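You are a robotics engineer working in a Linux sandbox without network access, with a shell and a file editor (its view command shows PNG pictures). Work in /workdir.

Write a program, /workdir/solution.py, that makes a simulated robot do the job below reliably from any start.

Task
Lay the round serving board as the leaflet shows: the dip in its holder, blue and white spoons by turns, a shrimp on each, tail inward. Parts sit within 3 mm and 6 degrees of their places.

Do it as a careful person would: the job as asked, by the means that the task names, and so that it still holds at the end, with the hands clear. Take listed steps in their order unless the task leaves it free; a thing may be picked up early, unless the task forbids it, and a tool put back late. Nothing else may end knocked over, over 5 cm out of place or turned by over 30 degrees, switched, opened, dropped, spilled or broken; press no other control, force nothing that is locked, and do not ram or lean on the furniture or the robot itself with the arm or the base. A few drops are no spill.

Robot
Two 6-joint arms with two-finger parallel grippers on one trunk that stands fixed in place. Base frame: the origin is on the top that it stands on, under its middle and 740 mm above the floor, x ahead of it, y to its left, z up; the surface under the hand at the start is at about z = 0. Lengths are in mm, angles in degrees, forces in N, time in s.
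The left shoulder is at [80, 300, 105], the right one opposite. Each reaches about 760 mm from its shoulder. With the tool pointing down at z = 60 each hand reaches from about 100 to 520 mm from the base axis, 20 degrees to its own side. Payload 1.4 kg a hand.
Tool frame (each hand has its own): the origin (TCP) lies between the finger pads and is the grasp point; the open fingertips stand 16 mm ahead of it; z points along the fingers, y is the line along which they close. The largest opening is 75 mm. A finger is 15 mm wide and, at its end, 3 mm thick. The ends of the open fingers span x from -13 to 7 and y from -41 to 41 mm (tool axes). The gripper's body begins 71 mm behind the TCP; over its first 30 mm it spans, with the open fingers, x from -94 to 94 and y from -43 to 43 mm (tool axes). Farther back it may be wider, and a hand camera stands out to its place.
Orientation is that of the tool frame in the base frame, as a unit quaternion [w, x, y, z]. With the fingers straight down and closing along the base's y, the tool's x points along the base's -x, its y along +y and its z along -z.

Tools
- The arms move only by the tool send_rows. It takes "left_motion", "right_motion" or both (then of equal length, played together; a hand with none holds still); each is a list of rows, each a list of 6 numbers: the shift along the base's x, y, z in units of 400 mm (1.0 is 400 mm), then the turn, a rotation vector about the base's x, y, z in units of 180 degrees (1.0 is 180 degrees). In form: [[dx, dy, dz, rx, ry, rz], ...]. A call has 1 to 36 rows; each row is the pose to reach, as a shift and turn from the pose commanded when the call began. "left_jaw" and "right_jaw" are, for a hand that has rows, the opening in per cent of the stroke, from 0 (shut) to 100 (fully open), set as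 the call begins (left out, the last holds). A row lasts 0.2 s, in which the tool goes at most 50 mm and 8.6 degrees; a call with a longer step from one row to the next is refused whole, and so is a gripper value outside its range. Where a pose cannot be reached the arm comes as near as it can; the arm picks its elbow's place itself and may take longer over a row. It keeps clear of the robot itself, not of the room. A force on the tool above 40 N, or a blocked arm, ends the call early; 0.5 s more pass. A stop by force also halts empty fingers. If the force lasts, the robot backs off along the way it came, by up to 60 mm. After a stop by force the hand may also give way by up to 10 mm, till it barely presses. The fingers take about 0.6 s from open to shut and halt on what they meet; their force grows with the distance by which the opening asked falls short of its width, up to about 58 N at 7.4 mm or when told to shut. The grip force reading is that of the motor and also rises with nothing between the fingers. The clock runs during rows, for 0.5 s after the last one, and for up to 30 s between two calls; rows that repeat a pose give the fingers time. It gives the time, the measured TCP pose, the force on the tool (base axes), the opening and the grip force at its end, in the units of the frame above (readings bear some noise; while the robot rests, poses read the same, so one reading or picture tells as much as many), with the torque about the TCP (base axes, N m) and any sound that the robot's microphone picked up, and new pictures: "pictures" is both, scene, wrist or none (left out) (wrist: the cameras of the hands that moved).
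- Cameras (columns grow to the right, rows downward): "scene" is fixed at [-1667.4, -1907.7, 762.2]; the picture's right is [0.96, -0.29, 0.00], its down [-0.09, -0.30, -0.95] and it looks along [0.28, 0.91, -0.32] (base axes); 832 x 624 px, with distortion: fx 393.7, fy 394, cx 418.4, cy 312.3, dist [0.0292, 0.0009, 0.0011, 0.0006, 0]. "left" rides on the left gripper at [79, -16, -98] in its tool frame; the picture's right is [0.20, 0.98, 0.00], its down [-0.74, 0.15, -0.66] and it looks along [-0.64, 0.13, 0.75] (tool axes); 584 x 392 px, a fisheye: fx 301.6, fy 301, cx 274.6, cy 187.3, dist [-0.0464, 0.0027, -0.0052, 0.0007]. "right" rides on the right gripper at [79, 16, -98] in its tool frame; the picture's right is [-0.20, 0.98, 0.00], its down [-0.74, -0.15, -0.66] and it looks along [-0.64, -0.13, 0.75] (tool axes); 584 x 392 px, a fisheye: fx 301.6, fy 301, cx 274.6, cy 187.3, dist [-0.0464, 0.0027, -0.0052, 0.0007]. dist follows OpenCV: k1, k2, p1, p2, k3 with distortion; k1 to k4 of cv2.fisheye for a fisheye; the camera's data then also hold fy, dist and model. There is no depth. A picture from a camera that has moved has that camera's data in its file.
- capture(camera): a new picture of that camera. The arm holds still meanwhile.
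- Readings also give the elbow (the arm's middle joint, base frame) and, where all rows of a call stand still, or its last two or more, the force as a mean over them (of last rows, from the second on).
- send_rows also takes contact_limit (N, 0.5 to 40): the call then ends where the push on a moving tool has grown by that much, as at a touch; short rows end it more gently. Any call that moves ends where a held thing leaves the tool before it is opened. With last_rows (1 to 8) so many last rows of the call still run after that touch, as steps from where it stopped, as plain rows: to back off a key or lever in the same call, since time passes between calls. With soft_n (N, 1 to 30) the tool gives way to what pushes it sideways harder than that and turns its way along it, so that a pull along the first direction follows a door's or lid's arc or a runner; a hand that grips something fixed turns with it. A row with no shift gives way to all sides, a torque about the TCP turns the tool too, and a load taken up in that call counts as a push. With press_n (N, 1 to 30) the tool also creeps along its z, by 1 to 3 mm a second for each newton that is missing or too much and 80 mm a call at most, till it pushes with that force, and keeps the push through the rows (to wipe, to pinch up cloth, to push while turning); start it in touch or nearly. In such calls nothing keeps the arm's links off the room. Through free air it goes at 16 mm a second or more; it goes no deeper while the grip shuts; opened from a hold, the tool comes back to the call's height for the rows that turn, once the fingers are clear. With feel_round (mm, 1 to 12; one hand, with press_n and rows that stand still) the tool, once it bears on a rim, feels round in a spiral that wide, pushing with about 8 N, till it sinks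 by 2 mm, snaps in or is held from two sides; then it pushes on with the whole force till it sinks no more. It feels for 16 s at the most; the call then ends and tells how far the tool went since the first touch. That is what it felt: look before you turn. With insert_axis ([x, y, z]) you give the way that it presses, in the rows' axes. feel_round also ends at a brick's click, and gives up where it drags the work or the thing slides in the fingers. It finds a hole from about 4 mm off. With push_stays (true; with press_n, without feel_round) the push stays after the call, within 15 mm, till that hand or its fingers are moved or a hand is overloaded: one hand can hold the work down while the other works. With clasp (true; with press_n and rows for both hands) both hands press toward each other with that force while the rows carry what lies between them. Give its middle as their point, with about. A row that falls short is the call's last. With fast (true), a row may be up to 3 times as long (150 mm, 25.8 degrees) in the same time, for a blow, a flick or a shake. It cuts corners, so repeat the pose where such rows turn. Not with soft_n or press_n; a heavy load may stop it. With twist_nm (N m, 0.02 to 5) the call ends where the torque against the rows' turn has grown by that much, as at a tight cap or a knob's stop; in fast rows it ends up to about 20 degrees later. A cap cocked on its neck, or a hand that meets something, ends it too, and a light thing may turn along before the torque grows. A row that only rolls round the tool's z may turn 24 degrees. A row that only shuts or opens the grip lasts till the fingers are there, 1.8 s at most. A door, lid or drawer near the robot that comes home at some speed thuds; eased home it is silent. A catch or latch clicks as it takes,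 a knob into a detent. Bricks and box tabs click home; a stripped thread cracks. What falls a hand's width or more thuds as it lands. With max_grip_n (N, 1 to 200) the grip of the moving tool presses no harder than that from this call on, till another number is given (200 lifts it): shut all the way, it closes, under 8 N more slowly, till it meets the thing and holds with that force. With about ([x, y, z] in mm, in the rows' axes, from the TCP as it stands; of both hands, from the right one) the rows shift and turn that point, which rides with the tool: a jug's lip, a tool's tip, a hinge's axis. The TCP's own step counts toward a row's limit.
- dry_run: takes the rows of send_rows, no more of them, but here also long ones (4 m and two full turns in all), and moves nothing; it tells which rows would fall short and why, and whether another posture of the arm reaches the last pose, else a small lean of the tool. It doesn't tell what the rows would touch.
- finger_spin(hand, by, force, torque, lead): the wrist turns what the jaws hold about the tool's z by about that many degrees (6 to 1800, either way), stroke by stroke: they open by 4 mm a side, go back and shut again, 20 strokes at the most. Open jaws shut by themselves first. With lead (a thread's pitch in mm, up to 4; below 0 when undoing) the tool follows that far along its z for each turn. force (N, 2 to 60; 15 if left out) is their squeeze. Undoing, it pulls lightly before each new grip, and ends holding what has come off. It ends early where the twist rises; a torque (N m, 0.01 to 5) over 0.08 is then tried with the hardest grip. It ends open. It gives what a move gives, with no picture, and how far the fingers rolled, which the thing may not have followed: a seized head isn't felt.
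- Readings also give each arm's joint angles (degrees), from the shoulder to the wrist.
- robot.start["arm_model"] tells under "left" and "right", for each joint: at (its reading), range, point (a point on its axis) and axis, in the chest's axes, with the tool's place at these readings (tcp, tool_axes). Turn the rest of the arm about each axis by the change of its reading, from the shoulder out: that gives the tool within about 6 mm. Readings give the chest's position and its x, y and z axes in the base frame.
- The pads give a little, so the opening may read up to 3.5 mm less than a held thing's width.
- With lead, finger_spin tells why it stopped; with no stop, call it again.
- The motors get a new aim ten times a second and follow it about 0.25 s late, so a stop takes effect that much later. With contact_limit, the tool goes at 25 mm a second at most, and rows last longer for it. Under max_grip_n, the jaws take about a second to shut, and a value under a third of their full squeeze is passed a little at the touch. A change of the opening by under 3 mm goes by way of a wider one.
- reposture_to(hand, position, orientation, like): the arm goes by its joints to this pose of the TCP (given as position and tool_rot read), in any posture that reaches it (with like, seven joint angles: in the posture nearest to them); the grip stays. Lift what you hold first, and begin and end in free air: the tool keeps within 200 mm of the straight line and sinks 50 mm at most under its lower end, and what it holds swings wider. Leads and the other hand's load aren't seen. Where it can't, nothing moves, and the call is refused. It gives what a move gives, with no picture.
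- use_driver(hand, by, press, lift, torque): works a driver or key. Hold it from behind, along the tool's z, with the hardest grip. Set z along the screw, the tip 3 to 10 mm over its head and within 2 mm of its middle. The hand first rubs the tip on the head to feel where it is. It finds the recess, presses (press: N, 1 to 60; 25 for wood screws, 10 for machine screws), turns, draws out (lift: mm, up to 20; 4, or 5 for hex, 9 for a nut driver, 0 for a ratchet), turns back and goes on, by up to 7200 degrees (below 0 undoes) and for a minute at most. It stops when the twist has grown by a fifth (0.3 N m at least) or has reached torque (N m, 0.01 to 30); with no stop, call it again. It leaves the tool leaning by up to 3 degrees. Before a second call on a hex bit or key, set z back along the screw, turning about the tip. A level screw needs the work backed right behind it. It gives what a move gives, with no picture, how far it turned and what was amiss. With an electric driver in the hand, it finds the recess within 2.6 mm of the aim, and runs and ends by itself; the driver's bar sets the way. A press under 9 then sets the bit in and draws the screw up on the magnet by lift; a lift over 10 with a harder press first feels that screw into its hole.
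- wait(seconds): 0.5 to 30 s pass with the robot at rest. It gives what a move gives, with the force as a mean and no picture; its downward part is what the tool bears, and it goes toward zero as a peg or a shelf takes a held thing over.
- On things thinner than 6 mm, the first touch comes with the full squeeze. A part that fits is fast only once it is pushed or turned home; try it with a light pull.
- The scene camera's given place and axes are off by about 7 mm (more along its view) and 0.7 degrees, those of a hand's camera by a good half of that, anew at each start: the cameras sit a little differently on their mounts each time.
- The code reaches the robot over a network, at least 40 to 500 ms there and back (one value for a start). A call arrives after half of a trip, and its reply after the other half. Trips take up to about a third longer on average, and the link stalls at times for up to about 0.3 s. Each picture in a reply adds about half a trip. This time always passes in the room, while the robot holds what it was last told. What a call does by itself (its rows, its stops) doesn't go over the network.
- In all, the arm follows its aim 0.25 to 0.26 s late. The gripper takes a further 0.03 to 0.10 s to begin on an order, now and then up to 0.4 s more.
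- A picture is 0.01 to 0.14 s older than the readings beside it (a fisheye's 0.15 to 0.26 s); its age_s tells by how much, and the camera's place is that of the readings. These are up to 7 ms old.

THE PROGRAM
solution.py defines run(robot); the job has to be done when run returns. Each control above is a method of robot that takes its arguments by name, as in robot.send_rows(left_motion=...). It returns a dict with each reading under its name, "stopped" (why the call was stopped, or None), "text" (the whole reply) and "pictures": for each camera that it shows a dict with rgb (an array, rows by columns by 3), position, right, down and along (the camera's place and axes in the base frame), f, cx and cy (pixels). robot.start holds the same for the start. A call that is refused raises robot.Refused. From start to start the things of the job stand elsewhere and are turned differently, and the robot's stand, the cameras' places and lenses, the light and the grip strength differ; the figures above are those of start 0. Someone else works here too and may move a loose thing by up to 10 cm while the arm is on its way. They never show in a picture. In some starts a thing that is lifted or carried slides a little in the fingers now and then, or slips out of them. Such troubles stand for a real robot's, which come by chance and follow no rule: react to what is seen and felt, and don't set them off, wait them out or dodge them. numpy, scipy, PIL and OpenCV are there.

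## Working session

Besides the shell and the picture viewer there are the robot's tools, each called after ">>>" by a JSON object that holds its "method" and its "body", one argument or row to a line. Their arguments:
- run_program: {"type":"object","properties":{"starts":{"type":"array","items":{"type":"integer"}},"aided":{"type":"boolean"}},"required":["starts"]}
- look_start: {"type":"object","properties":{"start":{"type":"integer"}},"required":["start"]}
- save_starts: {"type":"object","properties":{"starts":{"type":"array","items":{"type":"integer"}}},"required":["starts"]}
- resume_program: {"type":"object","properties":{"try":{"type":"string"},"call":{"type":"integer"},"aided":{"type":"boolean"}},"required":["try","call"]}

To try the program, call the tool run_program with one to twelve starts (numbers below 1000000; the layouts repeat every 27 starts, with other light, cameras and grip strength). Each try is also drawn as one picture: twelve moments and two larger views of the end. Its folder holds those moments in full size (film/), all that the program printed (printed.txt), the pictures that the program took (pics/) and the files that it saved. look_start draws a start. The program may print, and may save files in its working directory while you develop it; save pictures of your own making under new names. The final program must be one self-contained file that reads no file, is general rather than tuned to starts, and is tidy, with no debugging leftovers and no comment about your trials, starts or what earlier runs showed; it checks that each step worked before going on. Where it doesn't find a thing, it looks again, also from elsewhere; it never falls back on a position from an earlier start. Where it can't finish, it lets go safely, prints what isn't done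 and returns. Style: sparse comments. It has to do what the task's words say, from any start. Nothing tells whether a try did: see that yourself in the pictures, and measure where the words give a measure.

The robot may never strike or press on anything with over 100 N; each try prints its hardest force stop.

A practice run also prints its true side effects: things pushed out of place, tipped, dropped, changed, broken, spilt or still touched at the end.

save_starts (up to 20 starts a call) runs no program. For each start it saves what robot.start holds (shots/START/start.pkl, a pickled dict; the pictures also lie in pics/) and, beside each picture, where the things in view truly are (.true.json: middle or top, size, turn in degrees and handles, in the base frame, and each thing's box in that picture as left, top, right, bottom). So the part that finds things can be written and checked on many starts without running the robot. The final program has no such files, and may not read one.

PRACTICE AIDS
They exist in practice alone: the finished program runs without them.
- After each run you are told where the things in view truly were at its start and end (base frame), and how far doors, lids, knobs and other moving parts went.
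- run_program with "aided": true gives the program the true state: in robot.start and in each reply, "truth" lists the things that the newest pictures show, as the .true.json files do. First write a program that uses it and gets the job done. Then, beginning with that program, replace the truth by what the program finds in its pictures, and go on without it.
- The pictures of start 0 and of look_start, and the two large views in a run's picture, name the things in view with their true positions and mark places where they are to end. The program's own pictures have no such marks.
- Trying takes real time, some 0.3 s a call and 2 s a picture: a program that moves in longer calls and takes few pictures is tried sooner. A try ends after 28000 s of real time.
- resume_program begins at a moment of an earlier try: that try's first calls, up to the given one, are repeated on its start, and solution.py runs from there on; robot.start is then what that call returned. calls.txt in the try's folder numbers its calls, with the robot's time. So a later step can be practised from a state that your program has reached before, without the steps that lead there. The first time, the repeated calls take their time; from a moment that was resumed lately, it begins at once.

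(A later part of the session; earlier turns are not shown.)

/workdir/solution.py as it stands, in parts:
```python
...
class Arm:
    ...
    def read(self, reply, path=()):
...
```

View /tmp/m.png

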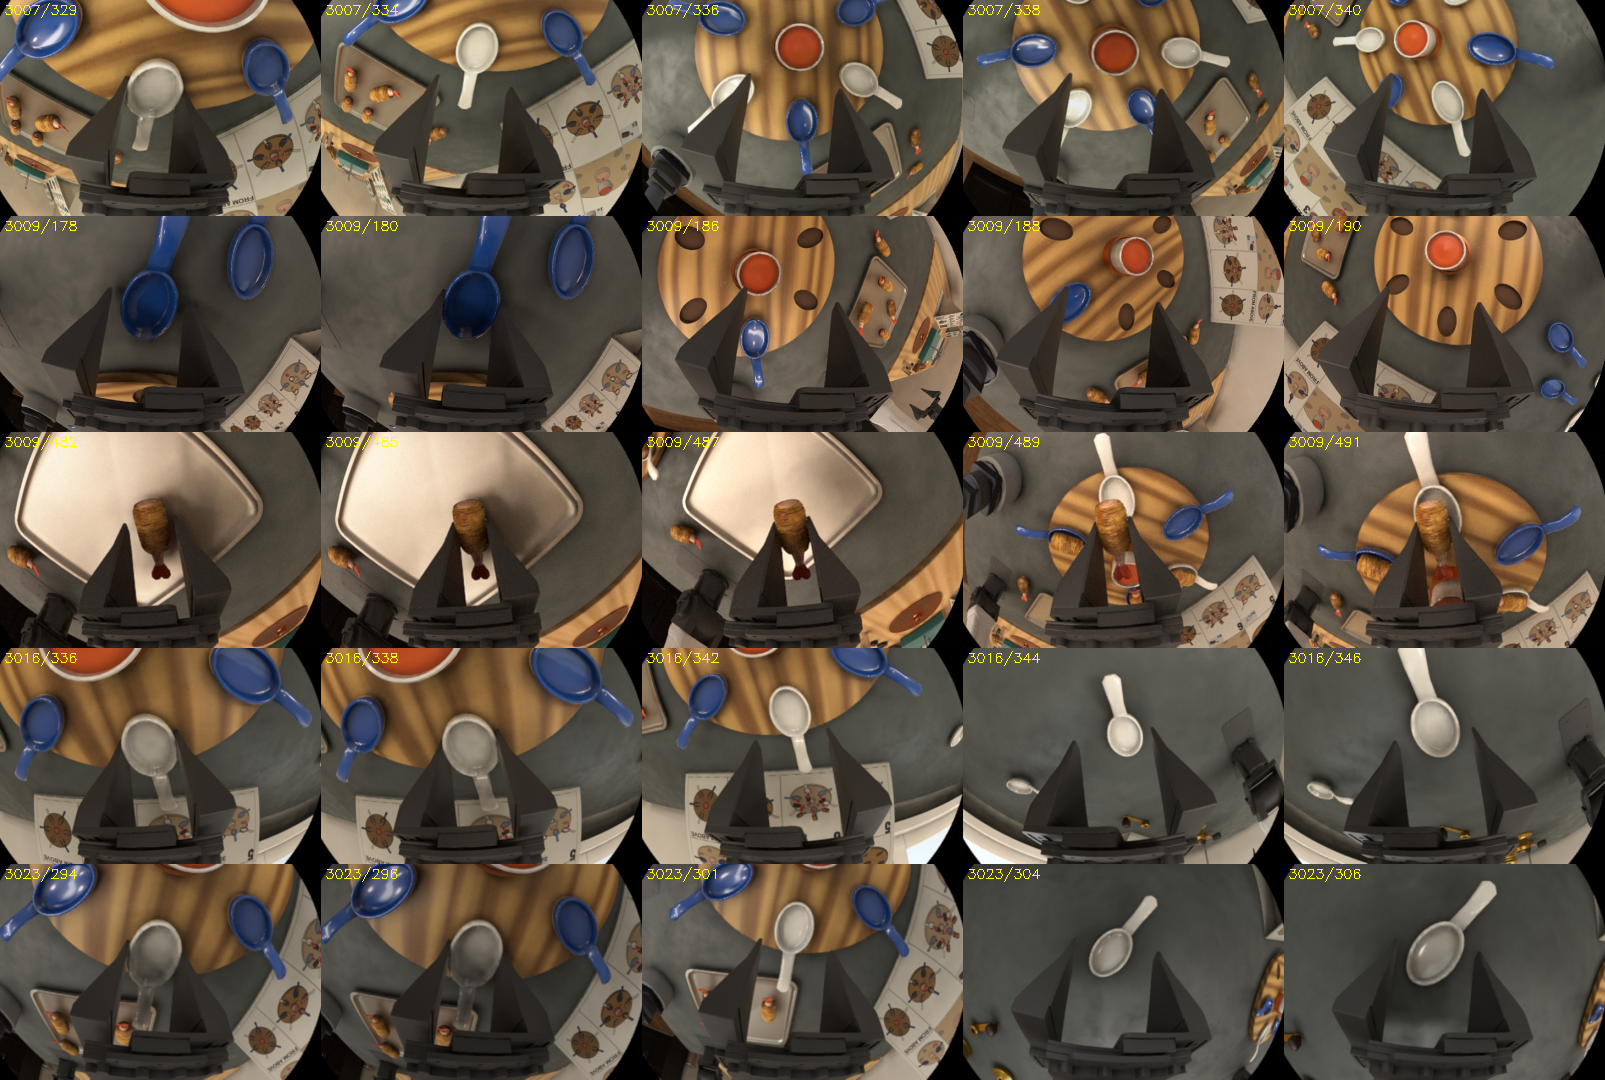

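```bash
cd /workdir; cat > dev/stops.py <<'E'
import json,glob,cv2,sys,numpy as np
rows=[]
for d in sorted(glob.glob(f'/workdir/runs/{sys.argv[1]}_*')):
    L=[l.split() for l in open(d+'/calls.txt')];dt=np.diff([0]+[float(l[1]) for l in L]);N=len(L)
    fs=sorted(glob.glob(d+'/pics/*t.json'));n=np.array([int(f.split('/')[-1][:3]) for f in fs])
    one=[i for i in range(len(n)) if (n==n[i]).sum()==1];fs=[fs[i] for i in one];n=n[one]
    O=np.arange(90);C=np.zeros(90);back=[]
    for k in n:
        c=k-O;cost=np.where((c>=1)&(c<=N),np.minimum(abs(dt[np.clip(c-1,0,N-1)]-np.percentile(dt,12)),.6),9)
        b=np.array([np.argmin(C[:o+1]+.1*(O[:o+1]!=o)) for o in O]);C=C[b]+.1*(b!=O)+cost;back.append(b)
    o=C.argmin();off=[]
    for b in back[::-1]: off.append(o);o=b[o]
    call=n-off[::-1]
    for c in [int(l[0]) for l in L if 'reposture' in l[-1]]:
        k=np.searchsorted(call,c);print(d[-4:],c,call[k-2:k+3],n[k-2:k+3],dt[c-4:c+3].round(1));r=[]
        for i in (k-2,k-1,k,k+1,k+4,k+5):
            i=min(i,len(n)-1);im=cv2.resize(cv2.imread(fs[i][:-4]+'png'),None,fx=.45,fy=.45,interpolation=cv2.INTER_AREA);cv2.putText(im,f'{d[-4:]} call {call[i]}',(4,14),0,.45,(0,255,255));r.append(im)
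        rows.append(np.hstack(r))
if rows: cv2.imwrite('/tmp/m.png',np.vstack(rows))
E
python dev/stops.py 045
```

```text
3007 314 [310 312 317 319 321] [352 354 359 361 364] [2.5 0.8 5.2 0.7 2.2 4.6 0.8]
3009 150 [146 148 153 155 157] [178 180 186 188 190] [2.5 1.  3.1 1.  2.3 3.3 0.9]
3009 457 [453 455] [538 540] [2.6 0.9 1.8 1.  2.5 2.1 0.9]
3016 316 [312 314 319 321 324] [352 355 360 362 365] [2.5 0.8 2.1 0.8 1.2 4.2 0.8]
3023 281 [277 279 284 286 288] [317 319 324 326 328] [2.4 0.9 2.9 0.9 2.5 4.9 0.9]
```

View /tmp/m.png

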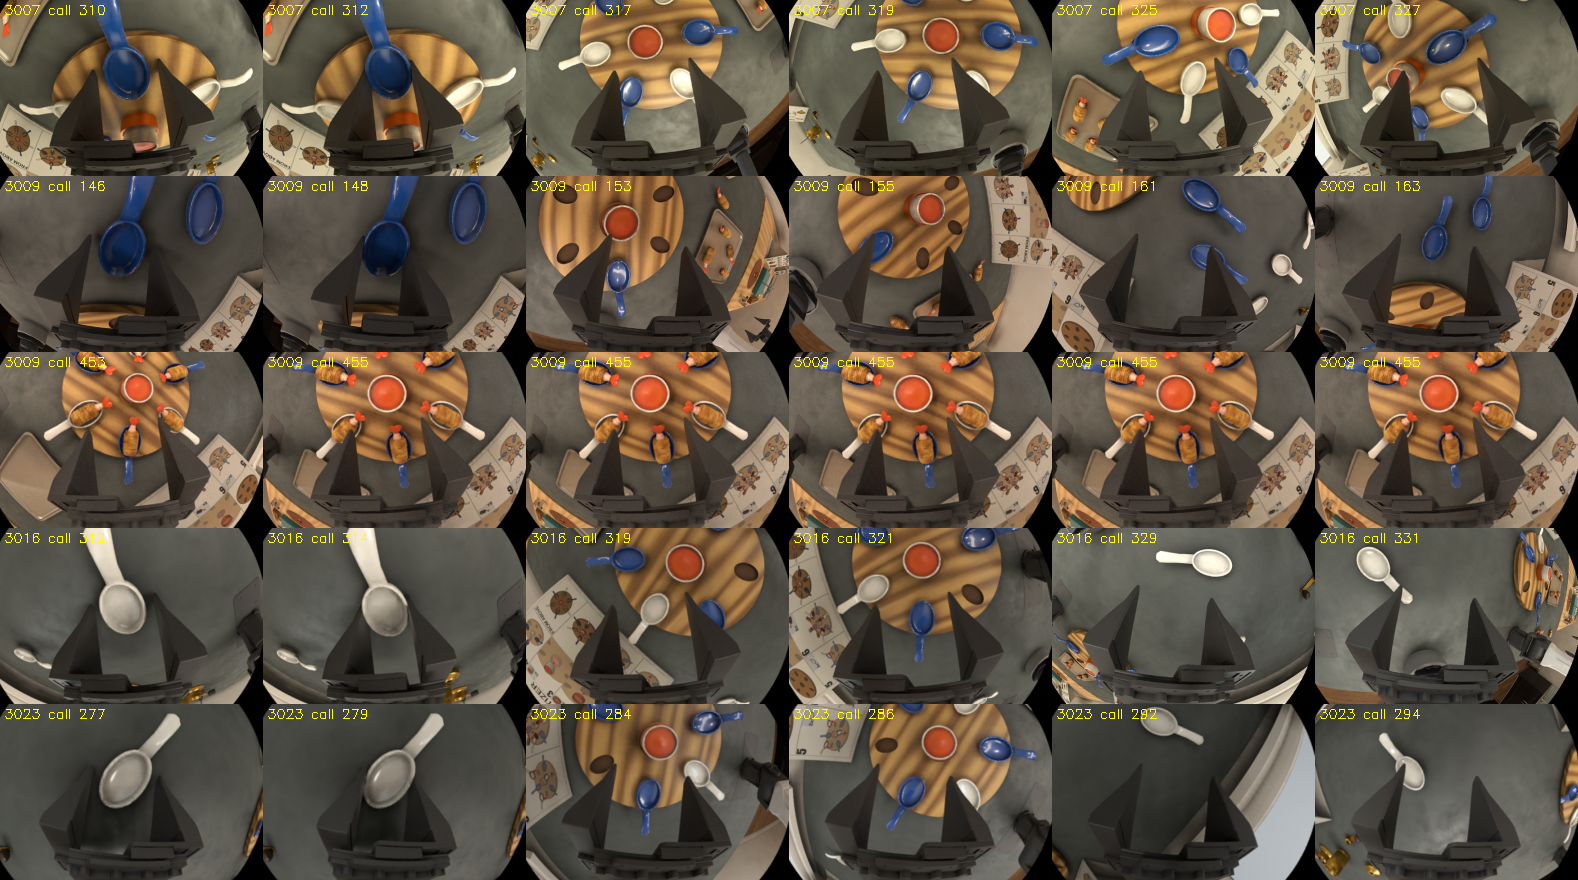

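```bash
cd /workdir; cmp solution.py old/final_045.py && echo same; wc -l solution.py; grep -n "open(\|truth\|pickle\|imwrite\|\.save(" solution.py | head; python -c "import ast;ast.parse(open('/workdir/solution.py').read());print('ok')"
```

```text
same
2038 solution.py
ok
```

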